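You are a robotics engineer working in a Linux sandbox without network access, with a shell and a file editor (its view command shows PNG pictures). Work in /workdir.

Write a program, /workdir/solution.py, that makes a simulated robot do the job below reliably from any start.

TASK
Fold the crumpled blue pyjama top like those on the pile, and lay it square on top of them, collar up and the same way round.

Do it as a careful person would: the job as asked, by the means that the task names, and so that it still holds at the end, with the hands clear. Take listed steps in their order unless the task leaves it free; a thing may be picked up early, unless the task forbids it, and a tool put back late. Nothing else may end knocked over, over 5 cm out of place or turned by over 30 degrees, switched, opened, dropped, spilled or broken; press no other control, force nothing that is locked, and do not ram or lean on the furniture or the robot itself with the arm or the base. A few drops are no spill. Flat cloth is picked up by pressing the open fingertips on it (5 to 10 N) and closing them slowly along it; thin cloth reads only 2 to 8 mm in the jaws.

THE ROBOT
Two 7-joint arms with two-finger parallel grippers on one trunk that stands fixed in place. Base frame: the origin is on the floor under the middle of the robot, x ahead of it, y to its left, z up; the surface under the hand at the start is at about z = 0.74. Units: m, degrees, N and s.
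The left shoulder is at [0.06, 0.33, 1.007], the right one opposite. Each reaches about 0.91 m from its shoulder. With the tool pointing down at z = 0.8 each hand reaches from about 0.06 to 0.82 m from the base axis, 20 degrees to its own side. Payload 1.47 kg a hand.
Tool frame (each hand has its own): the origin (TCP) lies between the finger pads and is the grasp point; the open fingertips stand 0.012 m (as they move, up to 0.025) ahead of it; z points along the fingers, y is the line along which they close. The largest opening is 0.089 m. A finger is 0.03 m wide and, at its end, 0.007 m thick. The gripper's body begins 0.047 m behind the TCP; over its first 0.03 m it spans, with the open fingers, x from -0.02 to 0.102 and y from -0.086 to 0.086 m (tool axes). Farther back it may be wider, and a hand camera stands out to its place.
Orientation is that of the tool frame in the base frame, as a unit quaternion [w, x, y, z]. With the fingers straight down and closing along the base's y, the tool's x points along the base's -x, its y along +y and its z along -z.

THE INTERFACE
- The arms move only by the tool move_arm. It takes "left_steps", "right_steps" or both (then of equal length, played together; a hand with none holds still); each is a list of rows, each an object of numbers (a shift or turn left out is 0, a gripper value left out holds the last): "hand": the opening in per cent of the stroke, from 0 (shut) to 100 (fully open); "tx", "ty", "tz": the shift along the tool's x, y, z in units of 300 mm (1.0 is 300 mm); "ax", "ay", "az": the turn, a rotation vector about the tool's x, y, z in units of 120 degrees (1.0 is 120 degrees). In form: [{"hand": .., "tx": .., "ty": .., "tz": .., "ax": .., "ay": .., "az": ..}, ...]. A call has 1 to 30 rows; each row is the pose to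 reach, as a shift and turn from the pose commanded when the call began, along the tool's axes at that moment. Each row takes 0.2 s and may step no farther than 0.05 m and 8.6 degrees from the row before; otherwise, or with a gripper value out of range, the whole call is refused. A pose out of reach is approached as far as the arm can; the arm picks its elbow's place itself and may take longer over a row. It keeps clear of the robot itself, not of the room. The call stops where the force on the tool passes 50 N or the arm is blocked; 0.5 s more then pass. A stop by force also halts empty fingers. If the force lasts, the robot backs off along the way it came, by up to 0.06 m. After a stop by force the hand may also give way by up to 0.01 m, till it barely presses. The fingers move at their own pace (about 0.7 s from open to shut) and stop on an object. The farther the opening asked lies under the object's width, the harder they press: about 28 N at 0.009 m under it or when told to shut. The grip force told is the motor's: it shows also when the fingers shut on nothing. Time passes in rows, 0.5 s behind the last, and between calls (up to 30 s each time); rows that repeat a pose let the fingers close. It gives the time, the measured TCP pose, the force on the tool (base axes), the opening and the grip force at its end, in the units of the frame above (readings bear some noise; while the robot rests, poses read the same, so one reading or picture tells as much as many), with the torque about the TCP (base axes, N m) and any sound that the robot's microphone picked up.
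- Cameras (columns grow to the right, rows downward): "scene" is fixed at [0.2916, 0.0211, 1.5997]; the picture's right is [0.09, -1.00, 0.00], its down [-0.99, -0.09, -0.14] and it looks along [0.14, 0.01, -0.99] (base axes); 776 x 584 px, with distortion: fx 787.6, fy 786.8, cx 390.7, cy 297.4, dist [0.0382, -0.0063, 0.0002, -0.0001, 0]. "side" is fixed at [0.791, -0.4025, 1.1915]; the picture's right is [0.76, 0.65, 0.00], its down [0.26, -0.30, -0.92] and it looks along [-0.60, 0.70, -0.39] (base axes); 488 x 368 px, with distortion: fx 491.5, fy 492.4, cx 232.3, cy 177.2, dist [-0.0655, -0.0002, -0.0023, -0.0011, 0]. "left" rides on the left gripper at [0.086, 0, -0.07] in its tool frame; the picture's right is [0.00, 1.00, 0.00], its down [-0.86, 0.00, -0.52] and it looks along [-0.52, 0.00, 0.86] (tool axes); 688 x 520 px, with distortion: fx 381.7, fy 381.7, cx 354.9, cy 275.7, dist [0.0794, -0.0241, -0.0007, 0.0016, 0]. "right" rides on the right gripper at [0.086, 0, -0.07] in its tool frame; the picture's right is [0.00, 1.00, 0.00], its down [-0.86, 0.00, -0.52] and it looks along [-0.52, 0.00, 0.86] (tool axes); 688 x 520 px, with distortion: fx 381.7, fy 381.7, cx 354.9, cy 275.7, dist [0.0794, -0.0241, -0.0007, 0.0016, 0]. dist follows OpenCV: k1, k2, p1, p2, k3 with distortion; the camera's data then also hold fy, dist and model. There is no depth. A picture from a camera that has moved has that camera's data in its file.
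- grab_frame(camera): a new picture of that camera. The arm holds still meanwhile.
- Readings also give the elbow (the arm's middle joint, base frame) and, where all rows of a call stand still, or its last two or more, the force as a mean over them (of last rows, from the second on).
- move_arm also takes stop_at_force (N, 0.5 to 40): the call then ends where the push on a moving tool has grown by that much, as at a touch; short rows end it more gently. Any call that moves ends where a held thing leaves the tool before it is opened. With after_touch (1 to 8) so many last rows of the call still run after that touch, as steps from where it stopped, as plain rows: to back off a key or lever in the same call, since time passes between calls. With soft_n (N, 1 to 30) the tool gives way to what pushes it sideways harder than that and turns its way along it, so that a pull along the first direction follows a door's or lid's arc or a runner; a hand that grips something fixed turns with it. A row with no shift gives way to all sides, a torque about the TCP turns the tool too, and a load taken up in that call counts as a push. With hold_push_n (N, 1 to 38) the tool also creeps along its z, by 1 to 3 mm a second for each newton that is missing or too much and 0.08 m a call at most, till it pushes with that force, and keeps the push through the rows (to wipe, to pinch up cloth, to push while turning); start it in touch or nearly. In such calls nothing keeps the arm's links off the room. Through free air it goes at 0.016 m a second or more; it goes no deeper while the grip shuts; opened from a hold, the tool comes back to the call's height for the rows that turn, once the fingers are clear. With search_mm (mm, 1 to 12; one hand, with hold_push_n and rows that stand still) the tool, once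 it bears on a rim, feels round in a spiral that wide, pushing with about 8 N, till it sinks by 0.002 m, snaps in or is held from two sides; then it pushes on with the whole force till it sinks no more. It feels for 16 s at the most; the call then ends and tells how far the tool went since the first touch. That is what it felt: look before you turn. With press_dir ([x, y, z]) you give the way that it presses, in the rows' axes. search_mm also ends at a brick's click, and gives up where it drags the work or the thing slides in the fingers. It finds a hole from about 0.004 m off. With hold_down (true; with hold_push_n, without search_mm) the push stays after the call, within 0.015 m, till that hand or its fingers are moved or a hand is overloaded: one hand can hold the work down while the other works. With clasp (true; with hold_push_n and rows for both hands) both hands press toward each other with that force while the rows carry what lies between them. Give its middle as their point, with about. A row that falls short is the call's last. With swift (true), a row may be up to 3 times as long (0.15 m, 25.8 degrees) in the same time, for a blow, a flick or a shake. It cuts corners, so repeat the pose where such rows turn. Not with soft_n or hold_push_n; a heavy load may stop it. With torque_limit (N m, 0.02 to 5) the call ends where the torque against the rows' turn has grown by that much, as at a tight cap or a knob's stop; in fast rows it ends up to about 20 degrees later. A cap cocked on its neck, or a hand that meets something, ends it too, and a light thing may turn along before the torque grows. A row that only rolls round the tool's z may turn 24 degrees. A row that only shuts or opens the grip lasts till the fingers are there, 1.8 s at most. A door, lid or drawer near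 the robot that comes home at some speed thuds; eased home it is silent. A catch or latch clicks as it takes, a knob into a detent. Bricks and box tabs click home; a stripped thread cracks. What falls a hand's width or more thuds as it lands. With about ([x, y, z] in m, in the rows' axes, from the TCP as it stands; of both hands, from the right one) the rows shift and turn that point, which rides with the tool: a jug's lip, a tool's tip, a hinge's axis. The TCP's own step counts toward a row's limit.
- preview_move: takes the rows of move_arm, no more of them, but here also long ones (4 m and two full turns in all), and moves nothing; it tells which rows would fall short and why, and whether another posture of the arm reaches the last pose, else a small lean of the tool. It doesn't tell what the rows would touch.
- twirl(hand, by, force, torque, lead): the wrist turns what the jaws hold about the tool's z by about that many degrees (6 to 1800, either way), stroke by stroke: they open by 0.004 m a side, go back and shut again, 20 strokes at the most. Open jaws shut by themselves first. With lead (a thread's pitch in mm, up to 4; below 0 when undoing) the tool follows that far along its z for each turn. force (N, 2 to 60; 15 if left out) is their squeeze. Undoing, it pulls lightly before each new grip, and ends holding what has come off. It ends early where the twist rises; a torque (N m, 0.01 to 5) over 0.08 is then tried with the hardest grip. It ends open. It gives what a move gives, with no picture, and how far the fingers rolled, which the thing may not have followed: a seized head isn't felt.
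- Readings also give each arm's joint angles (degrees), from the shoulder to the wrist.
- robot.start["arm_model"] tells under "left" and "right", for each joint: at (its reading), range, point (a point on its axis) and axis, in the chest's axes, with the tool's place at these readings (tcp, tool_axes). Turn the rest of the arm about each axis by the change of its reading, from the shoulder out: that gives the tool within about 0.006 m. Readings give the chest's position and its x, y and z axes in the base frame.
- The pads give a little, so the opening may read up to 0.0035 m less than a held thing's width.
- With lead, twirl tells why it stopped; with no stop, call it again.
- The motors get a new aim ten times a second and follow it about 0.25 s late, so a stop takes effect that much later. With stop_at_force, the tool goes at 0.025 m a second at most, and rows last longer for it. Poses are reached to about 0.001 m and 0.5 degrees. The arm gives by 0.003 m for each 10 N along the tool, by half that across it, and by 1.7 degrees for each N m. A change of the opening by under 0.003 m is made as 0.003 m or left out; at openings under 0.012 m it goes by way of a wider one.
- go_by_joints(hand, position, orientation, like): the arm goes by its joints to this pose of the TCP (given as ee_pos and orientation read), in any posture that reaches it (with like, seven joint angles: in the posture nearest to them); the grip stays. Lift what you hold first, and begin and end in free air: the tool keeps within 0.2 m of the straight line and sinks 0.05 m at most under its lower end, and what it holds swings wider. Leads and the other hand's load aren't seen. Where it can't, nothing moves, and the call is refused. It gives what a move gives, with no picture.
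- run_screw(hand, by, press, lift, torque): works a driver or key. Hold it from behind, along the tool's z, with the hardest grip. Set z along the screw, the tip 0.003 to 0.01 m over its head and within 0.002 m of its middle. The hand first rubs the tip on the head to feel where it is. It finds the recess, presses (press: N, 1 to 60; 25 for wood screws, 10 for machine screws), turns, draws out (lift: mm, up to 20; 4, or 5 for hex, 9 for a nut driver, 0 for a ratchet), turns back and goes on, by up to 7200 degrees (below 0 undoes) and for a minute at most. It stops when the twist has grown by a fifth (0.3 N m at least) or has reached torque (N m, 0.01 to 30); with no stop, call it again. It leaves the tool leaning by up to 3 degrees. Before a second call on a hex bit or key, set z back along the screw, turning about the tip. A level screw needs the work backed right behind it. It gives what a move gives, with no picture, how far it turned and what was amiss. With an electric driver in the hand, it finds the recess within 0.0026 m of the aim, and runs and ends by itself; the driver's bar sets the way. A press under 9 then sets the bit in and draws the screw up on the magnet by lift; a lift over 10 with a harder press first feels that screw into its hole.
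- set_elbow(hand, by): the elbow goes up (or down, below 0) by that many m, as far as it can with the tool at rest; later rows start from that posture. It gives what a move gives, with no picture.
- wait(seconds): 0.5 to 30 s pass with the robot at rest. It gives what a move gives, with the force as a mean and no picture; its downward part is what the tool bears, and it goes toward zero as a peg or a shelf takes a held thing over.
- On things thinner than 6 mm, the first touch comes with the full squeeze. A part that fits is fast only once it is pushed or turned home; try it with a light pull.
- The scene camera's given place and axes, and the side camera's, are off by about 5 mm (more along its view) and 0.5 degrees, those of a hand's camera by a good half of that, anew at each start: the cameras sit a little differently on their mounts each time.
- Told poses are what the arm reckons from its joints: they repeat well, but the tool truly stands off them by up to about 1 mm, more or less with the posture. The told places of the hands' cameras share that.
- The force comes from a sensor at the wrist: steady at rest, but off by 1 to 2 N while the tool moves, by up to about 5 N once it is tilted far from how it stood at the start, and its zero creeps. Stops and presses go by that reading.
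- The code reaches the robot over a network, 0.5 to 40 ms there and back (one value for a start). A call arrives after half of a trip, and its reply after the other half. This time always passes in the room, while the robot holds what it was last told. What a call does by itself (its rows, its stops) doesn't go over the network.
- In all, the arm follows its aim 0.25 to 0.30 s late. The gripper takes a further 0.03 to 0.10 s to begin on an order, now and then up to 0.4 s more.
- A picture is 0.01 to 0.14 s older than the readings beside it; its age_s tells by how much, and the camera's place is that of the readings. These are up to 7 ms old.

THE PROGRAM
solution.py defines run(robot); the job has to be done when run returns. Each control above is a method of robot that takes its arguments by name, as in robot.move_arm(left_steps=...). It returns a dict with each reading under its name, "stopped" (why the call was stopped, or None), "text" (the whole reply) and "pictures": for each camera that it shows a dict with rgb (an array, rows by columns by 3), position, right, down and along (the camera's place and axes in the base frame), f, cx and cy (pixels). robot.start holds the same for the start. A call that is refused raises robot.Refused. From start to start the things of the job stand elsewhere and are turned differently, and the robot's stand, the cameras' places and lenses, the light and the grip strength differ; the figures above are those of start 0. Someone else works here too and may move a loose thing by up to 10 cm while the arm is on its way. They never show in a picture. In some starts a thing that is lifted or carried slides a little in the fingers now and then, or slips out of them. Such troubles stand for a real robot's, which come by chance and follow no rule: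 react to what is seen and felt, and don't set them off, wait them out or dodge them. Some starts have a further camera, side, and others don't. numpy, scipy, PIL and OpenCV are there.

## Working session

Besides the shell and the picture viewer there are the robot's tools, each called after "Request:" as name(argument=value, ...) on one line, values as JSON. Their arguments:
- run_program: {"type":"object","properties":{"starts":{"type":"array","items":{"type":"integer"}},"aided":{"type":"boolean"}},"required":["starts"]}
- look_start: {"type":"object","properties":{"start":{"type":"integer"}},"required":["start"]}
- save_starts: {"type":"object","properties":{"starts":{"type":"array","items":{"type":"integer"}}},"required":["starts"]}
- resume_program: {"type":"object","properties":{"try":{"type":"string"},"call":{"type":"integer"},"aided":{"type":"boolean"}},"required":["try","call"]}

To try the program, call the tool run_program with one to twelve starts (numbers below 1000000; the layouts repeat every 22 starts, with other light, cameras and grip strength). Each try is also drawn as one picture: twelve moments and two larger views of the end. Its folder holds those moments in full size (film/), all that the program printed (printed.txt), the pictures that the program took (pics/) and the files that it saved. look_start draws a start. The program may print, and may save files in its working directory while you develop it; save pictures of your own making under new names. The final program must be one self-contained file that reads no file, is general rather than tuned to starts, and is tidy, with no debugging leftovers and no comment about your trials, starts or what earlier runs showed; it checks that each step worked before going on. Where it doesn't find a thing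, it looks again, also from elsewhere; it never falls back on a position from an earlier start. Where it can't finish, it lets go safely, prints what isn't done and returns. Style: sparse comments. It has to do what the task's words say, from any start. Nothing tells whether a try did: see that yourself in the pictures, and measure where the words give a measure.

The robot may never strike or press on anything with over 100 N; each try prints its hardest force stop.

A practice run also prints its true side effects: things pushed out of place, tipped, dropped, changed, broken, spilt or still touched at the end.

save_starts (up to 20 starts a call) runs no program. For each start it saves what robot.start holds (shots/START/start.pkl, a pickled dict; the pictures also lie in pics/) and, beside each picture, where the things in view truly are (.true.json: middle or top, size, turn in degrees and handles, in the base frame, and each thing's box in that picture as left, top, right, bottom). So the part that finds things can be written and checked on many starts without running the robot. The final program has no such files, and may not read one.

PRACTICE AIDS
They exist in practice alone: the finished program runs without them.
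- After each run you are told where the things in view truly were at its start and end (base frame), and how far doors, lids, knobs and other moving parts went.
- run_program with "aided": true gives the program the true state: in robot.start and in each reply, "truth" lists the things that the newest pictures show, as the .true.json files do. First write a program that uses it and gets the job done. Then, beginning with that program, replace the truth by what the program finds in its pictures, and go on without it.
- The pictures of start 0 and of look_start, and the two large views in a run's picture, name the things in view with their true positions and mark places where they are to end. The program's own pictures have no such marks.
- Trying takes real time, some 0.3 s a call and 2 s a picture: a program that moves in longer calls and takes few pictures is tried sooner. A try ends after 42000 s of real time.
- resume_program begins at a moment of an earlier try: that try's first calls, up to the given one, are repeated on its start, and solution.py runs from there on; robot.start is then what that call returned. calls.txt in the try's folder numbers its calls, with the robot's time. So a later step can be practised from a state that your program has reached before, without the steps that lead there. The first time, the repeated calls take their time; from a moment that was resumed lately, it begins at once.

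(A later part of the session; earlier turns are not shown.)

```bash
cd /workdir; cat src/e_eyes.py src/f_hands.py
```

```text
# ---------------------------------------------------------------- looking and feeling

class Bench:
    """What is known of the table and the pile."""

    def __init__(self, robot, arms):
        self.robot, self.arms = robot, arms
        self.height = TABLE_HEIGHT
        self.pile_height = TABLE_HEIGHT + 0.04
        self.edge = 0.0
        self.pile = self.pile_mask = self.middle = self.surface = None
        self.roomy = self.clear = None

    def viewpoint(self, hand, target, aside, height=0.6):
        """The pose from which the hand's camera sees the target above the fingers."""
        shoulder = self.arms.shoulder[hand]
        y = np.clip(target[1] + aside, shoulder[1] - 0.4, shoulder[1] + 0.4)
        x = np.clip(target[0] - height / 5, 0.43, 0.56 + (0.6 - height) / 2)
        pose = np.array([x, y, self.height + height, 0, 19 + math.degrees(math.atan2(target[0] - x, height)), 0])
        pose[:3] -= tool_axes(pose)[0] @ HAND_CAMERA
        return pose

    def shoot(self, poses):
        for hand, pose in poses.items():
            if self.arms.elbow_astray(hand) or abs(self.arms.state[hand + '_joint angles'][6]) > 165:
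                self.arms.unwind(hand, self.arms.parked(hand))
        self.arms.travel({hand: [pose] for hand, pose in poses.items()}, STROKE)
        return [self.robot.grab_frame(camera=hand)['pictures'][hand] for hand in poses]

    def overview(self, target, spread=0.135):
        poses = {h: self.viewpoint(h, target, SIDE[h] * spread) for h in HANDS}
        return self.shoot(poses)

    def silhouette(self, pictures, measure, z):
        """The largest patch of a colour, and a place at its rim that no picture shows."""
        view = Map(pictures, z)
        mask = solid((view.layer(measure) > 0.5) & (MAP_X > self.edge)[:, None])
        if mask.sum() * CELL ** 2 < 0.008:
            return view, None, None
        hidden = np.argwhere(grown(mask, 0.006) & ~view.seen)
        return view, Blob(mask, self.edge), from_cells(hidden[len(hidden) // 2][::-1]) if len(hidden) else None

    def find(self, pictures, measure, z, name):
        """Look from further places till the patch is seen whole."""
        pictures = list(pictures)
        sweep = [(x, y) for y in (0.0, -0.45, 0.45) for x in (0.4, 0.75)]
        for tries in range(len(sweep) + 3):
            view, blob, hidden = self.silhouette(pictures, measure, z)
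            if blob and (hidden is None or tries >= 3 + 6 - len(sweep)):
                return view, blob
            if not blob and not sweep:
                break
            pictures += self.overview(hidden if blob else sweep.pop(0))
        raise GiveUp(f'the {name} was not found')

    def survey(self):
        y = np.mean([self.arms.pose(h)[1] for h in HANDS])
        for hand in HANDS:
            self.arms.unwind(hand, self.viewpoint(hand, (0.72, y), SIDE[hand] * 0.2))
        pictures = self.overview((0.72, y), 0.2) + self.overview((0.32, y), 0.2)
        view, heap = self.find(pictures, blueness, self.height + 0.01, 'blue top')
        view, green = self.find(view.pictures, greenness, self.pile_height, 'pile')
        view = Map(view.pictures, self.height)
        known = grown(heap.mask, 0.035) | grown(green.mask, 0.045)
        even = grown(grown(view.layer(plain) > 0.5, 0.002), -0.002)
        patches = ndimage.label(grown(even & ~known, -0.01))[0]
        touching = np.bincount(patches[grown(known, 0.02)])
        touching[0] = 0
        table = grown(np.isin(patches, np.flatnonzero(touching > 0.2 * touching.max())), 0.01)
        columns = table[:, table.any(0) & ~grown(known, 0.01).any(0)]
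        self.edge = np.median(MAP_X[columns.argmax(0)]) - 0.005
        self.surface = grown(grown(table | known | (MAP_X < self.edge + 0.02)[:, None], 0.014), -0.014)
        self.roomy = signed_distance(self.surface)
        self.note_pile(green.mask)
        self.middle = heap.centre
        self.feel_heights(heap, green.centre)
        self.measure_pile(green.centre)

    def note_pile(self, mask):
        self.pile_mask = mask
        self.clear = signed_distance(self.surface & ~grown(mask, 0.02))

    def nearest_hand(self, point):
        return min(HANDS, key=lambda h: length(point - self.arms.shoulder[h][:2]))

    def alone(self, hand):
        """Get the other hand out of the way."""
        other, = set(HANDS) - {hand}
        self.arms.travel({other: [self.arms.parked(other)]})

    def touch(self, point, top):
        """The height of the surface at a point, felt from above."""
        hand = self.nearest_hand(point)
        self.alone(hand)
        pose = self.arms.leaned(hand, np.r_[point, top, self.arms.bearing(hand, point), 0, 0])[0]
        self.arms.travel({hand: [shifted(pose, z=0.08), pose]}, 0.0)
        self.arms.play({hand: [shifted(pose, z=-d) for d in np.arange(0.003, 0.09, 0.003)]}, stop_at_force=2)
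        felt, touched = self.arms.pose(hand), self.arms.state['stopped']
        self.arms.move({hand: [shifted(felt, z=0.12)]}, STROKE)
        if not touched:
            raise GiveUp('the surface was not felt')
        return felt[2] - overhang(felt, 0.0)

    def feel_heights(self, heap, pile):
        ring = heap.centre + way(np.arange(0, 360, 15)) * (length(heap.outline - heap.centre).max() + 0.05)
        ring = ring[(sample(self.clear, ring) < -0.04) & (ring[:, 0] > self.edge + 0.05)]
        if len(ring):
            spot = min(ring, key=lambda p: self.arms.strain(self.nearest_hand(p), p, self.height))
            self.height = self.touch(spot, self.height + 0.03)
        self.pile_height = self.touch(pile, self.height + 0.085)

    def close_views(self, point, z):
        hand = self.nearest_hand(point)
        self.alone(hand)
        return [self.shoot({hand: self.viewpoint(hand, point, aside, 0.42 + z - self.height)})[0]
                for aside in (0.11, -0.11)]

    def measure_pile(self, near):
        view, green = self.find(self.close_views(near, self.pile_height), greenness, self.pile_height, 'pile')
        self.pile = Box(green, collar_way(green))
        self.note_pile(green.mask)

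    def look(self, thickness=0.006):
        """The blue top's silhouette."""
        target = (np.clip(self.middle[0], self.edge + 0.22, self.edge + 0.3), self.middle[1])
        view, blob = self.find(self.overview(target), blueness, self.height + thickness, 'blue top')
        self.middle = blob.centre
        green = solid(Map(view.pictures, self.pile_height).layer(greenness) > 0.5)
        if green.sum() > 0.8 * self.pile_mask.sum():
            self.note_pile(green)
        return blob


# ---------------------------------------------------------------- handling cloth

OPENING = 0.034
PRESS = 7.5
LAY_RUN = 0.07

Plan = collections.namedtuple('Plan', 'cost spots poses keys ends centre flipped')


class Spot:
    """A place to pinch: between the fingers, with the way into the cloth."""

    def __init__(self, point, inward, closing=None):
        self.point, self.inward = np.asarray(point, float), inward
        self.closing = inward if closing is None else closing

    def shut(self, pose):
        """The pose after a pinch in which the inner finger has stayed in its place."""
        jaws = across(way(pose[3]))
        return shifted(pose, jaws * np.clip(1.4 * jaws @ self.inward, -1, 1) * OPENING / 2)


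class Hands:
    """Pinching, laying and folding."""

    def __init__(self, arms, bench):
        self.arms, self.bench = arms, bench
        self.holding = set()

    def idle(self, busy):
        return {h: self.arms.parked(h) for h in HANDS if h not in busy}

    def feasible(self, poses, keys):
        """Whether the hands can come down on the poses and then follow the keys."""
        over = {h: shifted(p, z=0.11) for h, p in poses.items()}
        return self.arms.feasible(self.arms.trace({h: [p, *keys[h]] for h, p in poses.items()}, over), self.idle(poses))

    def holds(self, hand):
        return self.arms.gap(hand) > 0.001

    def check_hold(self):
        if not all(self.holds(h) for h in self.holding):
            raise Trouble('the cloth is not in the fingers')

    def pinch(self, spots, poses, floor, thickness):
        arms = self.arms
        resting = {h: shifted(p, z=floor + thickness + overhang(p, OPENING) - p[2]) for h, p in poses.items()}
        for hand in set(HANDS) - set(poses):
            arms.travel({hand: [arms.parked(hand)]})
        arms.travel({h: [shifted(p, z=0.1)] for h, p in resting.items()}, OPENING)
        arms.move({h: [shifted(p, z=0.05)] for h, p in resting.items()})
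        zero = {h: arms.force(h)[2] for h in poses}
        arms.move({h: [shifted(p, z=0.008), p] for h, p in resting.items()})
        for _ in range(9):
            push = {h: arms.force(h)[2] - zero[h] for h in poses}
            if all(5.2 <= p <= 10 for p in push.values()):
                break
            arms.play({h: [shifted(arms.pose(h), z=-0.0035 if p < 0.8 else (p - PRESS) * 0.00038)]
                       for h, p in push.items()})
        share = np.array([0.25, 0.5, 0.75, 1, 1])
        gaps = OPENING * (1 - share)
        rows = {}
        for hand in poses:
            pose = arms.pose(hand)
            rows[hand] = pose + share[:, None] * (spots[hand].shut(pose) - pose)
            rows[hand][:, 2] += [overhang(pose, gap) - overhang(pose, OPENING) for gap in gaps]
        self.holding = set(poses)
        arms.play(rows, gaps)
        self.check_hold()

    def release(self):
        arms = self.arms
        hands, self.holding = self.holding, set()
        arms.play({h: [arms.pose(h)] * 2 + [shifted(arms.pose(h), z=z) for z in (0.015, 0.05, 0.09)] for h in hands},
                  [0.03, 0.045, 0.045, 0.045, 0.045])

    def set_down(self):
        """After a failed step: bring what is still held down on the free table and let go."""
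        arms, bench = self.arms, self.bench
        for hand in [h for h in self.holding if not self.holds(h)]:
            self.holding.remove(hand)
            arms.move({hand: [shifted(arms.pose(hand), z=0.06)]}, STROKE)
            arms.travel({hand: [arms.parked(hand)]})
        if not self.holding:
            return
        poses = {h: arms.pose(h) for h in self.holding}
        middle = np.mean([p[:3] for p in poses.values()], 0)
        if middle[2] > bench.pile_height + 0.06:
            over = [bench.edge + 0.2, bench.middle[1]] - middle[:2]
            arms.move({h: [shifted(p, over), shifted(p, over, bench.height + 0.07 - middle[2])]
                       for h, p in poses.items()})
        self.release()

    def route(self, picks, ends, drag, depth, floor, spread=None):
        """Key poses from the pinch up to a free hang, from where the cloth is drawn out along `drag`."""
        tops = {}
        for hand, end in ends.items():
            tops[hand] = shifted(end, -drag * (depth + LAY_RUN), floor + depth + 0.035 - end[2])
            tops[hand][4:] = way(self.arms.bearing(hand, tops[hand])) * np.clip((tops[hand][2] - 0.98) * 120, 0, 40)
        before, after = (np.mean([p[:2] for p in poses.values()], 0) for poses in (picks, tops))
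        keys = {}
        for hand, pick in picks.items():
            a, b = pick[:2] - before, tops[hand][:2] - after
            wide = length(b) if spread is None else min(spread / 2, length(b))
            keys[hand] = []
            for share, rise in ((0.03, 0.2), (0.25, 0.65), (0.6, 0.95), (1, 1)):
                key = pick + share * (tops[hand] - pick)
                key[:2] = (before + share * (after - before) + (length(a) + share * (wide - length(a)))
                           * way(heading(a) + share * wrap(heading(b) - heading(a))))
                key[2] = pick[2] + rise * (tops[hand][2] - pick[2])
                keys[hand].append(key)
        return keys

    def plan_move(self, spots, places, turn, drag, depth, floor, care=0.3, spread=None):
        """Pinch poses and paths that lay the spots at the places: (cost, poses, keys, ends), or None."""
        arms = self.arms
        choices = {h: arms.grip_choices(h, np.r_[s.point, self.bench.height + 0.01], s.closing, care, (places[h], turn))
                   for h, s in spots.items()}
        for cost, poses in arms.grips(choices):
            picks = {h: spots[h].shut(p) for h, p in poses.items()}
            ends = {}
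            for hand, pick in picks.items():
                limits = arms.bearing(hand, places[hand]) + np.array([-1, 1]) * (YAW_RANGE - 12)
                end = arms.leaned(hand, np.r_[places[hand], floor + 0.02, np.clip(pick[3] + turn, *limits), 0, 0])[0]
                ends[hand] = shifted(end, z=overhang(end, 0.045) - 0.006)
            keys = self.route(picks, ends, drag, depth, floor, spread)
            if self.feasible(picks, {h: keys[h] + [ends[h], shifted(ends[h], z=0.09)] for h in keys}):
                return cost, poses, keys, ends
        return None

    def plan_lay(self, spots, own, shape, mirrors, later, spread=None):
        """The best way to hang the cloth from the spots and draw it out on the table.

        `own` are the spots and `shape` the outline in the cloth's own axes; `later` rates a placement.
        """
        arms, bench = self.arms, self.bench
        own, middle = np.array(own), shape.mean(0)
        outward = unit(own[0] - middle) if len(own) == 1 else unit(across(own[1] - own[0]))
        outward = outward * np.sign((own[0] - middle) @ outward)
        depth = ((own[0] - shape) @ outward).max()
        x, y, turn, mirror = (g.ravel() for g in np.meshgrid(
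            np.arange(bench.edge + 0.08, 0.8, 0.015), np.arange(-0.4, 0.45, 0.025), np.arange(0, 360, 15), mirrors))
        keep = sample(bench.clear, np.c_[x, y]) < -0.08
        centre, turn, mirror = np.c_[x, y][keep], turn[keep], mirror[keep]

        def place(points):
            points = (np.atleast_2d(points) - middle)[:, None] * np.c_[mirror, np.ones(len(mirror))]
            return centre + turned(points, turn)

        rim, ends, drag = place(np.vstack([shape, resample(shape, 0.07)])), place(own), place(middle + outward)[0] - centre
        tops = ends - drag * (depth + LAY_RUN)
        cost = (later(place) + excess(sample(bench.clear, rim) + 0.01, 0.015).max(0)
                + excess(sample(bench.roomy, ends) + 0.1, 0.02).max(0) + (wrap(heading(drag), 90) / 80) ** 2
                + excess(bench.edge + 0.02 - rim[..., 0], 0.04).max(0)
                + 50 * ((ends[..., 0] < bench.edge + 0.015) | (sample(bench.clear, ends) > -0.015)).any(0))
        options = []
        for hands in itertools.permutations(HANDS, len(own)):
            if len(own) == 1:
                twist = np.zeros(len(cost))
                strain = (arms.strain(hands[0], ends[0], bench.height) + arms.strain(hands[0], spots[0].point, bench.height)
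                          + 0.5 * arms.strain(hands[0], tops[0], bench.height + depth)
                          + excess(bench.edge + 0.05 - tops[0][:, 0], 0.03))
            else:
                a, b = (hands.index(h) for h in HANDS)
                twist = wrap(heading(ends[a] - ends[b]) - heading(spots[a].point - spots[b].point))
                strain = (arms.pair_strain(spots[a].point, spots[b].point, bench.height) + (twist / 100) ** 4
                          + arms.pair_strain(ends[a], ends[b], bench.height)
                          + 0.5 * arms.pair_strain(tops[a], tops[b], bench.height + depth))
            options += [((cost + strain)[k], hands, k, twist[k]) for k in np.argsort(cost + strain)[:400]]
        tried = []
        for total, hands, k, twist in sorted(options):
            if total > 45 or len(tried) == 12:
                break
            if any(hands == h and length(ends[:, k] - ends[:, j]).max() < 0.05 for h, j in tried):
                continue
            tried.append((hands, k))
            taken = dict(zip(hands, spots))
            plan = self.plan_move(taken, dict(zip(hands, ends[:, k])), twist, drag[k], depth, bench.height, spread=spread)
            if plan:
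                return Plan(total + 0.5 * plan[0], taken, *plan[1:], centre[k], mirror[k] < 0)
        return None

    def stretch(self, ends):
        """Draw the hands apart till the cloth between them is taut; the ends are brought to that width."""
        arms = self.arms
        line = unit(ends['left'][:2] - ends['right'][:2])
        widest = length(ends['left'][:2] - ends['right'][:2]) + 0.04

        def pull():
            return (arms.force('right') - arms.force('left'))[:2] @ line / 2

        def width():
            return length(arms.pose('left')[:2] - arms.pose('right')[:2])

        slack = min(pull(), 0.5)
        while width() < widest and pull() - slack < 1.2:
            arms.move({h: [shifted(arms.pose(h), SIDE[h] * line * 0.0125)] for h in HANDS})
            self.check_hold()
        spare = widest - 0.04 - width() + min(0.02, (pull() - slack) * 0.006)
        return {h: shifted(ends[h], -SIDE[h] * line * spare / 2) for h in HANDS}

    def lay(self, plan, floor=None, thickness=0.006, stretch=False):
        arms = self.arms
        self.pinch(plan.spots, plan.poses, floor or self.bench.height, thickness)
        arms.move(plan.keys)
        self.check_hold()
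        ends = self.stretch(plan.ends) if stretch else plan.ends
        arms.move({h: [end] for h, end in ends.items()})
        self.check_hold()
        self.bench.middle = plan.centre
        self.release()

    def plan_fold(self, spots, origin, normal, thickness):
        """Pinch poses and arcs that turn the flap on the normal's side over the line through the origin."""
        arms, floor = self.arms, self.bench.height
        angles = np.radians(np.arange(30, 181, 30))
        best = None
        for hands in itertools.permutations(HANDS, len(spots)):
            taken = dict(zip(hands, spots))
            goals = {h: mirrored(s.point, normal, origin @ normal) for h, s in taken.items()}
            choices = {h: arms.grip_choices(h, np.r_[s.point, floor + 0.01], s.closing, 0.6, (goals[h], 0))
                       for h, s in taken.items()}
            for cost, poses in arms.grips(choices, 10):
                picks, keys = {h: taken[h].shut(p) for h, p in poses.items()}, {}
                for hand, pick in picks.items():
                    radius = (pick[:2] - origin) @ normal - 0.015 * abs(way(pick[3]) @ normal)
                    keys[hand] = [shifted(pick, -normal * radius * (1 - math.cos(a)),
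                                          0.75 * radius * math.sin(a) + (thickness + 0.008) * a / math.pi)
                                  for a in angles]
                    end = arms.leaned(hand, keys[hand][-1])[0]
                    keys[hand][-1] = shifted(end, z=overhang(end, 0.045) - 0.01)
                if self.feasible(picks, {h: k + [shifted(k[-1], z=0.09)] for h, k in keys.items()}):
                    if best is None or cost < best.cost:
                        best = Plan(cost, taken, poses, keys, None, None, False)
                    break
        return best

    def fold(self, plan, thickness):
        self.pinch(plan.spots, plan.poses, self.bench.height, thickness)
        self.arms.move(plan.keys, step=0.035)
        self.check_hold()
        self.release()
```

```bash
cd /workdir; cat src/g_job.py dev/x1.py dev/debug.py
```

```text
# ---------------------------------------------------------------- the job

FLAT_ERROR, CREASED_ERROR = 0.55, 0.95
FLAT_HOLDS = {(('hem', 1), ('hem', -1)): 0.0, (('hem', 1), ('cuff', 1)): 3.0, (('hem', -1), ('cuff', -1)): 3.0,
              (('shoulder', 1), ('shoulder', -1)): 6.0}
CUFF_HOLD = (('cuff', 1), ('cuff', -1))
STRIP = np.array([[0, 0], [-0.2, 0.07], [-0.52, 0.03], [-0.52, -0.03], [-0.2, -0.07]])
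TIP_INSET, EDGE_INSET = 0.022, 0.013
FOLD_BULGE = 0.003


class Job:
    def __init__(self, robot):
        self.arms = Arms(robot)
        self.bench = Bench(robot, self.arms)
        self.hands = Hands(self.arms, self.bench)

    def tip_spot(self, blob, tip, inward=None, inset=TIP_INSET):
        """A spot just inside a tip of the cloth, and on the table."""
        inward = blob.inward(tip) if inward is None else inward
        for depth in np.arange(inset, 0.1, 0.004):
            point = tip + depth * inward
            if point[0] > self.bench.edge + 0.018 and sample(blob.distance, point[None])[0] < -0.008:
                return Spot(point, inward)
        return Spot(tip + inset * inward, inward)

    def pattern_spot(self, blob, fit, name):
        """The spot at a named corner, and the point of the pattern that is then held."""
        corner, inward = SPOTS[name]
        guess = fit.place(corner)
        at_crease = abs(corner @ fit.normal - fit.offset) < 0.04
        way_in = unit(fit.place(corner + 0.05 * inward) - guess)
        tip = blob.corner(guess, way_in)
        spot = self.tip_spot(blob, tip, None if at_crease else way_in)
        return spot, corner + inward * (max(TIP_INSET, (spot.point - guess) @ way_in) + 0.012)

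    def either_way(self, *pairs):
        """The strain of two hands at pairs of points, whichever hand takes the first of each."""
        z = self.bench.height
        return np.minimum(sum(self.arms.pair_strain(a, b, z) for a, b in pairs),
                          sum(self.arms.pair_strain(b, a, z) for a, b in pairs)) / len(pairs)

    def folding_strain(self, place):
        cost = self.either_way(place([[0.07, -0.195], [-0.07, -0.195]]), place([[0.07, 0.18], [-0.07, 0.18]]))
        for side in (1, -1):
            cost = cost + self.either_way(place([[side * 0.14, -0.195], [side * 0.22, 0.115]]),
                                          place([[side * 0.06, -0.195], [-side * 0.02, 0.115]]))
        body = place([[0.155, -0.215], [-0.155, -0.215], [0.15, 0.19], [-0.15, 0.19]])
        return cost + excess(self.bench.edge + 0.04 - body[..., 0], 0.02).max(0)

    def reaching_strain(self, shape):
        def strain(place):
            return np.minimum(*(self.arms.strain(h, place(shape), self.bench.height) for h in HANDS)).clip(0, 8).max(0)
        return strain

    def plan_hold(self, blob, fit, names, mirrors):
        if not all(fit.bare(SPOTS[n][0] + 0.02 * SPOTS[n][1]) for n in names):
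            return None
        spots, own = zip(*(self.pattern_spot(blob, fit, n) for n in names))
        for spot in spots:
            spot.closing = unit(across(spots[0].point - spots[1].point))
        if names in FLAT_HOLDS:
            return self.hands.plan_lay(spots, own, PATTERN, mirrors, self.folding_strain)
        shape = folded(PATTERN, np.array([0, 1.0]), own[0][1] + 0.01)
        return self.hands.plan_lay(spots, own, shape, mirrors, self.reaching_strain(shape))

    def plan_flat(self, blob, fit, mirrors):
        plans = [(self.plan_hold(blob, fit, names, mirrors), cost) for names, cost in FLAT_HOLDS.items()]
        plans = [plan._replace(cost=plan.cost + cost) for plan, cost in plans if plan]
        return min(plans, key=lambda plan: plan.cost, default=None)

    def plan_pair(self, blob, a, b):
        """Hang the cloth from two tips of which nothing more is known."""
        spots = [self.tip_spot(blob, tip) for tip in (a, b)]
        apart = length(spots[0].point - spots[1].point) - 0.025
        half, depth = (max(apart, 0.46) / 2, 0.33) if apart > 0.36 else (0.21, 0.44)
        shape = np.array([[half, 0], [0.16, -depth], [-0.16, -depth], [-half, 0]])
        return self.hands.plan_lay(spots, shape[[0, 3]], shape, (1,), self.reaching_strain(shape), max(apart, 0.22))

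    def plan_strip(self, blob, tip):
        """Hang the cloth from one tip and draw it out long."""
        return self.hands.plan_lay([self.tip_spot(blob, tip)], STRIP[:1], STRIP, (1,),
                                   lambda place: self.either_way(place([[0, 0], [-0.48, 0]])))

    def untangle(self, blob, before):
        """One step on a top whose lie isn't understood; it differs from the step before."""
        ends = blob.ends()
        line = unit(ends[1] - ends[0])
        tips = sorted((tip for tip, _, _ in blob.tips()), key=lambda tip: -length(tip - blob.centre))
        options = []
        if before == 'ends':
            tips.sort(key=lambda tip: -abs((tip - ends[0]) @ across(line)))
            options += [('apex', tips[0], end) for end in sorted(ends, key=lambda end: -length(end - tips[0]))
                        if length(end - tips[0]) > 0.2]
        elif length(ends[1] - ends[0]) > 0.43:
            options.append(('ends', *ends))
        if before == 'strip':
            options.append(('strip', max(ends, key=lambda end: length(end - self.let_go))))
        for kind, *points in options + [('strip', tip) for tip in tips + list(ends)]:
            plan = self.plan_strip(blob, *points) if kind == 'strip' else self.plan_pair(blob, *points)
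            if plan:
                self.hands.lay(plan, stretch=kind != 'strip')
                self.let_go = next(iter(plan.ends.values()))[:2]
                return kind
        raise GiveUp('no part of the top is within reach')

    def front_up(self, fit):
        raise NotImplementedError

    def spread(self):
        """Work on the top till it lies flat, face down and within reach."""
        before = None
        for _ in range(14):
            blob = self.bench.look()
            fit, plan = Fit.flat(blob), None
            if fit.error < FLAT_ERROR:
                front_up = self.front_up(fit)
                if not front_up and self.folding_strain(lambda p: fit.place(p)[:, None])[0] < 25:
                    return blob, fit
                plan = self.plan_flat(blob, fit, (-1 if front_up else 1,)) or self.plan_flat(blob, fit, (1, -1))
            else:
                fit = Fit.creased(blob)
                if fit.error < CREASED_ERROR:
                    plan = self.plan_flat(blob, fit, (1, -1)) or self.plan_hold(blob, fit, CUFF_HOLD, (1,))
            try:
                if plan:
                    before = None
                    self.hands.lay(plan)
                else:
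                    before = self.untangle(blob, before)
            except Trouble:
                self.hands.set_down()
        raise GiveUp('the top could not be spread out')

    def fold(self, spots, origin, normal, thickness):
        plan = self.hands.plan_fold(spots, origin, normal, thickness)
        if not plan:
            raise Trouble('the fold is out of reach')
        self.hands.fold(plan, thickness)
        return self.bench.look(thickness + 0.004)

    def fold_side(self, blob, fit, side, origin, normal):
        corner = blob.corner(fit.place(SPOTS['hem', side][0]), unit(way(fit.turn + 90) - normal))
        hem = Spot(corner - EDGE_INSET * normal + 0.022 * way(fit.turn + 90), -normal)
        cuff, _ = self.pattern_spot(blob, fit, ('cuff', side))
        return self.fold([hem, Spot(cuff.point, -normal)], origin + FOLD_BULGE * normal, normal, 0.004)

    def fold_sides(self, blob, fit):
        width = self.bench.pile.width
        side = 1 if way(fit.turn)[0] < 0 else -1
        normal = side * way(fit.turn)
        blob = self.fold_side(blob, fit, side, fit.centre + normal * width / 2, normal)
        fit = Fit(blob, [[*fit.centre, fit.turn, 90 - side * 90, width / 2]])
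        if fit.error > CREASED_ERROR:
            raise Trouble('the first side is not folded straight')
        crease, normal = blob.edge(fit.centre, normal, 0.3)
        blob = self.fold_side(blob, fit, -side, crease - normal * width, -normal)
        strip = Box(blob, way(fit.turn + 90))
        if abs(strip.width - width) > 0.03:
            raise Trouble('the sides are not folded to the width of the pile')
        return strip

    def fold_in_half(self, strip):
        crease = strip.place(strip.length / 2 - self.bench.pile.length + 0.003)
        spots = [Spot(strip.place(EDGE_INSET - strip.length / 2, side * (strip.width / 2 - 0.024)), strip.axis)
                 for side in (1, -1)]
        return Box(self.fold(spots, crease, -strip.axis, 0.008), strip.axis)

    def carry(self, bundle, flip):
        bench = self.bench
        bench.measure_pile(bench.pile.centre)
        pile = bench.pile
        hand = bench.nearest_hand(pile.centre)
        spot = Spot(bundle.place(EDGE_INSET - bundle.length / 2), bundle.axis)
        place = pile.place(EDGE_INSET + OPENING / 2 - bundle.length / 2)
        turn = wrap(heading(pile.axis) - heading(bundle.axis) + 180 * flip)
        found = self.hands.plan_move({hand: spot}, {hand: place}, turn, -pile.axis, bundle.length - 0.03,
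                                     bench.pile_height + 0.008, care=5)
        if not found:
            raise Trouble('the folded top is out of reach')
        self.hands.lay(Plan(found[0], {hand: spot}, *found[1:], pile.centre, flip), thickness=0.014)

    def placed(self):
        bench = self.bench
        z = bench.pile_height + 0.012
        _, blob = bench.find(bench.close_views(bench.pile.centre, z), blueness, z, 'blue top')
        return Box(blob, bench.pile.axis)

    def run(self):
        self.bench.survey()
        for _ in range(3):
            try:
                bundle = self.fold_in_half(self.fold_sides(*self.spread()))
                self.carry(bundle, True)
                self.placed()
                return
            except Trouble:
                self.hands.set_down()
        raise GiveUp('the top is not folded on the pile')


def run(robot):
    job = Job(robot)
    try:
        job.run()
    except GiveUp as reason:
        job.hands.set_down()
        print('Not done:', reason)
IDS = {0: [0.4225, 0.1883, 1.0206, 0.4502, -0.109, 1.0499], 1: [0.3961, 0.504, 1.0573, 0.4598, 0.0497, 1.0126], 2: [0.4297, 0.1716, 1.0031, 0.4346, -0.1586, 1.0547], 3: [0.3535, 0.1693, 1.0951, 0.417, -0.2003, 1.0191], 4: [0.4016, 0.2297, 1.0579, 0.4288, -0.1746, 1.0075], 5: [0.4942, 0.3484, 1.0389, 0.5076, -0.0801, 1.0699], 6: [0.4297, 0.1718, 1.0664, 0.437, -0.1528, 1.0504], 7: [0.4995, 0.3356, 1.038, 0.3798, -0.0951, 1.0774], 8: [0.3621, 0.149, 1.1041, 0.3706, -0.1266, 1.0788], 9: [0.4625, 0.0142, 1.03, 0.4624, -0.4758, 1.0638], 10: [0.438, 0.1501, 1.0392, 0.3685, -0.1324, 1.094], 11: [0.4429, 0.4631, 1.021, 0.4627, -0.0112, 1.0071], 12: [0.4277, 0.3156, 1.0277, 0.4626, -0.0128, 0.9974], 13: [0.3691, 0.131, 1.103, 0.427, -0.1787, 1.0052], 14: [0.3783, 0.389, 1.103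, 0.4602, -0.0511, 1.0142], 15: [0.4508, 0.1059, 1.0497, 0.4154, -0.2039, 1.0259], 16: [0.4418, 0.1381, 0.9988, 0.4192, -0.1964, 1.0529], 17: [0.4517, 0.2055, 1.0487, 0.4349, -0.1598, 1.0611], 18: [0.4552, 0.2459, 1.0891, 0.4293, -0.1734, 1.0213], 19: [0.4985, 0.3385, 1.0231, 0.3862, -0.0641, 1.0611], 20: [0.4627, -0.0057, 1.0746, 0.4799, -0.4234, 1.0826], 21: [0.5158, -0.0253, 0.9968, 0.3598, -0.4128, 1.0915]}


def start_id(s):
    v = np.array(list(s['left_ee_pos']) + list(s['right_ee_pos']))
    return min(IDS, key=lambda i: np.linalg.norm(v - IDS[i]))


def _front_up(self, fit):
    c = np.array(truth_blue()['own_corners'])[:, :2]
    front = float(dot(across(c), np.roll(c, -1, 0)).sum()) > 0
    neck = fit.place([0, 0.17])
    hand = self.bench.nearest_hand(neck)
    self.bench.alone(hand)
    for height, aside in ((0.26, 0.0),):
        self.bench.shoot({hand: self.bench.viewpoint(hand, neck, aside, height)})
    note('FACE front', front, 'call', self.arms.robot.calls, 'neck', r3(neck), 'turn', r3(fit.turn))
    return front


Job.front_up = _front_up


def extra_pictures(robot):
    for cam in ('scene', 'side'):
        if cam in robot.start['pictures'] and type(robot.r).__name__ != 'Mock':
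            robot.grab_frame(camera=cam)


def _lay(self, plan, floor=None, thickness=0.006, stretch=False):
    if _time.time() - _T0 > 4300:
        raise GiveUp('time')
    _planned(self, plan, stretch=stretch)
    arms = self.arms
    self.pinch(plan.spots, plan.poses, floor or self.bench.height, thickness)
    arms.move(plan.keys)
    self.check_hold()
    ends = self.stretch(plan.ends) if stretch else plan.ends
    extra_pictures(arms.robot)
    arms.move({h: [end] for h, end in ends.items()})
    self.check_hold()
    self.bench.middle = plan.centre
    self.release()


Hands.lay = _lay


def experiment(robot):
    global FLAT_ERROR, CREASED_ERROR
    k = start_id(robot.start)
    hold, half, carry = {8: ('hem', 'hem', 'one'), 13: ('side', 'collar', 'one'), 17: ('hem', 'hem', 'two'),
                         21: ('hem', 'collar', 'along'), 0: ('side', 'collar', 'two'), 16: ('hem', 'hem', 'deep')}.get(k, ('hem', 'hem', 'one'))
    if hold == 'side':
        for names in FLAT_HOLDS:
            FLAT_HOLDS[names] = 0 if names[0][1] == names[1][1] else 6
    FLAT_ERROR, CREASED_ERROR = 0.8, 0.95
    job = Job(robot)
    bench = job.bench
    try:
        bench.survey()
        blob, fit = job.spread()
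        note('FLAT at call', robot.calls)
        extra_pictures(robot)
        width = bench.pile.width
        side = 1 if way(fit.turn)[0] < 0 else -1
        normal = side * way(fit.turn)
        blob = job.fold_side(blob, fit, side, fit.centre + normal * width / 2, normal)
        extra_pictures(robot)
        fit = Fit(blob, [[*fit.centre, fit.turn, 90 - side * 90, width / 2]])
        crease, normal = blob.edge(fit.centre, normal, 0.3)
        note('CREASE', r3((crease - fit.centre) @ normal), r3(heading(normal)))
        blob = job.fold_side(blob, fit, -side, crease - normal * width, -normal)
        extra_pictures(robot)
        strip = Box(blob, way(fit.turn + 90))
        note('STRIP at call', robot.calls)
        if half == 'hem':
            bundle = job.fold_in_half(strip)
        else:
            crease = strip.place(strip.length / 2 - bench.pile.length - 0.003)
            spots = [Spot(strip.place(strip.length / 2 - 0.012 - EDGE_INSET, s * (strip.width / 2 - 0.024)), -strip.axis) for s in (1, -1)]
            bundle = Box(job.fold(spots, crease, strip.axis, 0.01), -strip.axis)
        extra_pictures(robot)
        note('BUNDLE at call', robot.calls)
        flip = half == 'hem'
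        bench.measure_pile(bench.pile.centre)
        pile = bench.pile
        inset = 0.022 if carry in ('deep', 'along') else EDGE_INSET
        turn = wrap(heading(pile.axis) - heading(bundle.axis) + 180 * flip)
        back = inset + OPENING / 2 * (carry != 'along') - bundle.length / 2
        if carry == 'two':
            aside = bundle.width / 2 - 0.024
            best = None
            for s in (1, -1):
                spots = {h: Spot(bundle.place(inset - bundle.length / 2, s * SIDE[h] * aside), bundle.axis) for h in HANDS}
                places = {h: pile.place(back, s * SIDE[h] * aside * (-1 if flip else 1)) for h in HANDS}
                found = job.hands.plan_move(spots, places, turn, -pile.axis, bundle.length - 0.03, bench.pile_height + 0.008, care=0.5)
                if found and (not best or found[0] < best[0][0]):
                    best = found, spots
            if best:
                job.hands.lay(Plan(best[0][0], best[1], *best[0][1:], pile.centre, flip), thickness=0.016)
            else:
                note('two hands impossible')
                carry = 'one'
        if carry != 'two':
            hand = bench.nearest_hand(pile.centre)
            spot = Spot(bundle.place(inset - bundle.length / 2), bundle.axis, across(bundle.axis) if carry == 'along' else None)
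            found = job.hands.plan_move({hand: spot}, {hand: pile.place(back)}, turn, -pile.axis, bundle.length - 0.03, bench.pile_height + 0.008, care=5)
            job.hands.lay(Plan(found[0], {hand: spot}, *found[1:], pile.centre, flip), thickness=0.016)
        job.placed()
        extra_pictures(robot)
    except (GiveUp, Trouble) as e:
        note('ENDED BY', repr(e))
        job.hands.set_down()


# ================================================================ development only
import time as _time
import traceback as _traceback
_T0 = _time.time()
_LAST = {'n': 0, 'truth': {}, 'dir': '.'}


def note(*a):
    with open(_LAST['dir'] + '/log.txt', 'a') as f:
        print(*a, file=f)


def r3(v, n=3):
    return np.round(np.asarray(v, float), n).tolist()


class Spy:
    def __init__(self, robot):
        self.r, self.start, self.Refused, self.calls, self.t = robot, robot.start, robot.Refused, 0, 0
        self.keep(robot.start)

    def keep(self, s):
        for t in s.get('truth') or []:
            _LAST['truth'][t['name']] = t

    def __getattr__(self, name):
        def call(**kw):
            try:
                s = getattr(self.r, name)(**kw)
            except self.Refused as e:
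                note('   REFUSED', name, e)
                raise
            self.calls += 1
            self.keep(s)
            self.t = s.get('time_s', self.t)
            if name != 'grab_frame':
                hs = [h for h in HANDS if h + '_steps' in kw or kw.get('hand') == h]
                n = len(kw.get(hs[0] + '_steps', []))
                note(f"   #{self.calls} {self.t:.1f}s r{_time.time() - _T0:.0f} {name[:4]}{n}", *(
                    f"{h[0].upper()} {r3(s[h + '_ee_pos'])} F{r3(s[h + '_ft_force'], 1)} g{s[h + '_finger_gap'] * 1000:.1f} q{[int(v) for v in s[h + '_joint angles']]}" for h in hs),
                    'STOP ' + s['stopped'] if s['stopped'] else '')
                extra = [l[:160] for l in s['text'].split('\n') if l and not l.startswith(('left_', 'right_', 'chest', 'time_s', 'left joints', 'right joints', 'truth', 'stopped', 'stops so far'))]
                if extra:
                    note('      ', extra)
            return s
        return call


def truth_blue():
    return _LAST['truth'].get('blue pyjama top')


def colour(view):
    return np.dstack([view.layer(lambda c: c[..., k].astype(np.float32)) for k in (2, 1, 0)]).astype(np.uint8)


def save_map(im, tag, centre=None):
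    _LAST['n'] += 1
    if centre is not None:
        c = int(np.clip(to_cells(centre)[0], 230, im.shape[1] - 230))
        im = im[10:450, c - 230:c + 230]
    cv2.imwrite(f"{_LAST['dir']}/m{_LAST['n']:02d}_{tag}.png", im[::-1, ::-1])


def spy_on(cls, name, after=None, before=None):
    inner = getattr(cls, name)

    def outer(self, *a, **kw):
        if before:
            before(self, *a, **kw)
        out = inner(self, *a, **kw)
        if after:
            after(self, out, *a, **kw)
        return out
    setattr(cls, name, outer)


def _found(self, out, pictures, measure, z, name):
    view, blob = out
    _LAST['view'], _LAST['blob'] = view, blob
    t = truth_blue()
    note(f'FOUND {name} pics {len(view.pictures)} z {z:.3f} area {blob.area:.4f} centre', r3(blob.centre), 'long', r3(length(np.diff(blob.ends(), axis=0))))
    im = colour(view)
    _LAST['im'] = im.copy()
    if t and name != 'pile':
        note('   truth', {k: v for k, v in t.items() if k not in ('name', 'box')})
    save_map(im, name[:4], blob.centre)
    np.savez_compressed(f"{_LAST['dir']}/m{_LAST['n']:02d}.npz", mask=blob.mask)


def _fitted(self, out, blob, guesses):
    note(f'FIT n{len(guesses)} err {self.error:.2f} worst {self.worst:.3f} centre', r3(self.centre), f'turn {self.turn:.1f} crease {heading(self.normal):.0f} offset {self.offset:.3f}')
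    _LAST['fit'] = self


def _boxed(self, out, blob, axis):
    note(f'BOX centre {r3(self.centre)} axis {heading(self.axis):.1f} w {self.width:.3f} l {self.length:.3f} fill {self.fill:.2f} spill {self.spill:.3f}')


def _planned(self, plan, *a, **kw):
    note('ACT cost', round(float(plan.cost), 1), 'flip', plan.flipped, {h: r3(p, 2) for h, p in plan.poses.items()}, '->',
         {h: r3(p, 2) for h, p in (plan.ends or {h: k[-1] for h, k in plan.keys.items()}).items()}, kw)
    im = _LAST['im'].copy()
    fit = _LAST.pop('fit', None)
    if fit:
        cv2.polylines(im, [np.int32(to_cells(fit.place(resample(PATTERN, 0.004))))], True, (0, 255, 255), 1)
    for h, p in plan.poses.items():
        col = (0, 0, 255) if h == 'left' else (0, 255, 0)
        for s in (1, -1):
            f = p[:2] + s * across(way(p[3])) * OPENING / 2
            cv2.polylines(im, [np.int32(to_cells([f - 0.015 * way(p[3]), f + 0.015 * way(p[3])]))], False, col, 2)
        path = [p] + list(plan.keys[h]) + ([plan.ends[h]] if plan.ends else [])
        cv2.polylines(im, [np.int32(to_cells(np.array(path)[:, :2]))], False, col, 1)
    save_map(im, 'act', _LAST['blob'].centre)


def _surveyed(self, out):
    note('SURVEY edge', r3(self.edge), 'height', r3(self.height, 4), 'pile', r3(self.pile_height, 4), _LAST['truth'].get('folded green pyjama top'))
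    save_map(np.uint8(self.clear < 0) * 200, 'clear')


spy_on(Bench, 'find', _found)
spy_on(Bench, 'survey', _surveyed)
spy_on(Fit, '__init__', _fitted)
spy_on(Box, '__init__', _boxed)
spy_on(Hands, 'lay', before=_planned)
spy_on(Hands, 'fold', before=_planned)
spy_on(Hands, 'set_down', before=lambda self: note('SET DOWN', _traceback.format_exc().strip().split('\n')[-1]))
_run = run


def run(robot):
    spy = Spy(robot)
    try:
        (experiment if 'experiment' in globals() else _run)(spy)
    except Exception:
        note(_traceback.format_exc())
        print('crash', _traceback.format_exc().strip().split('\n')[-1])
    note('END', spy.t, truth_blue())
```

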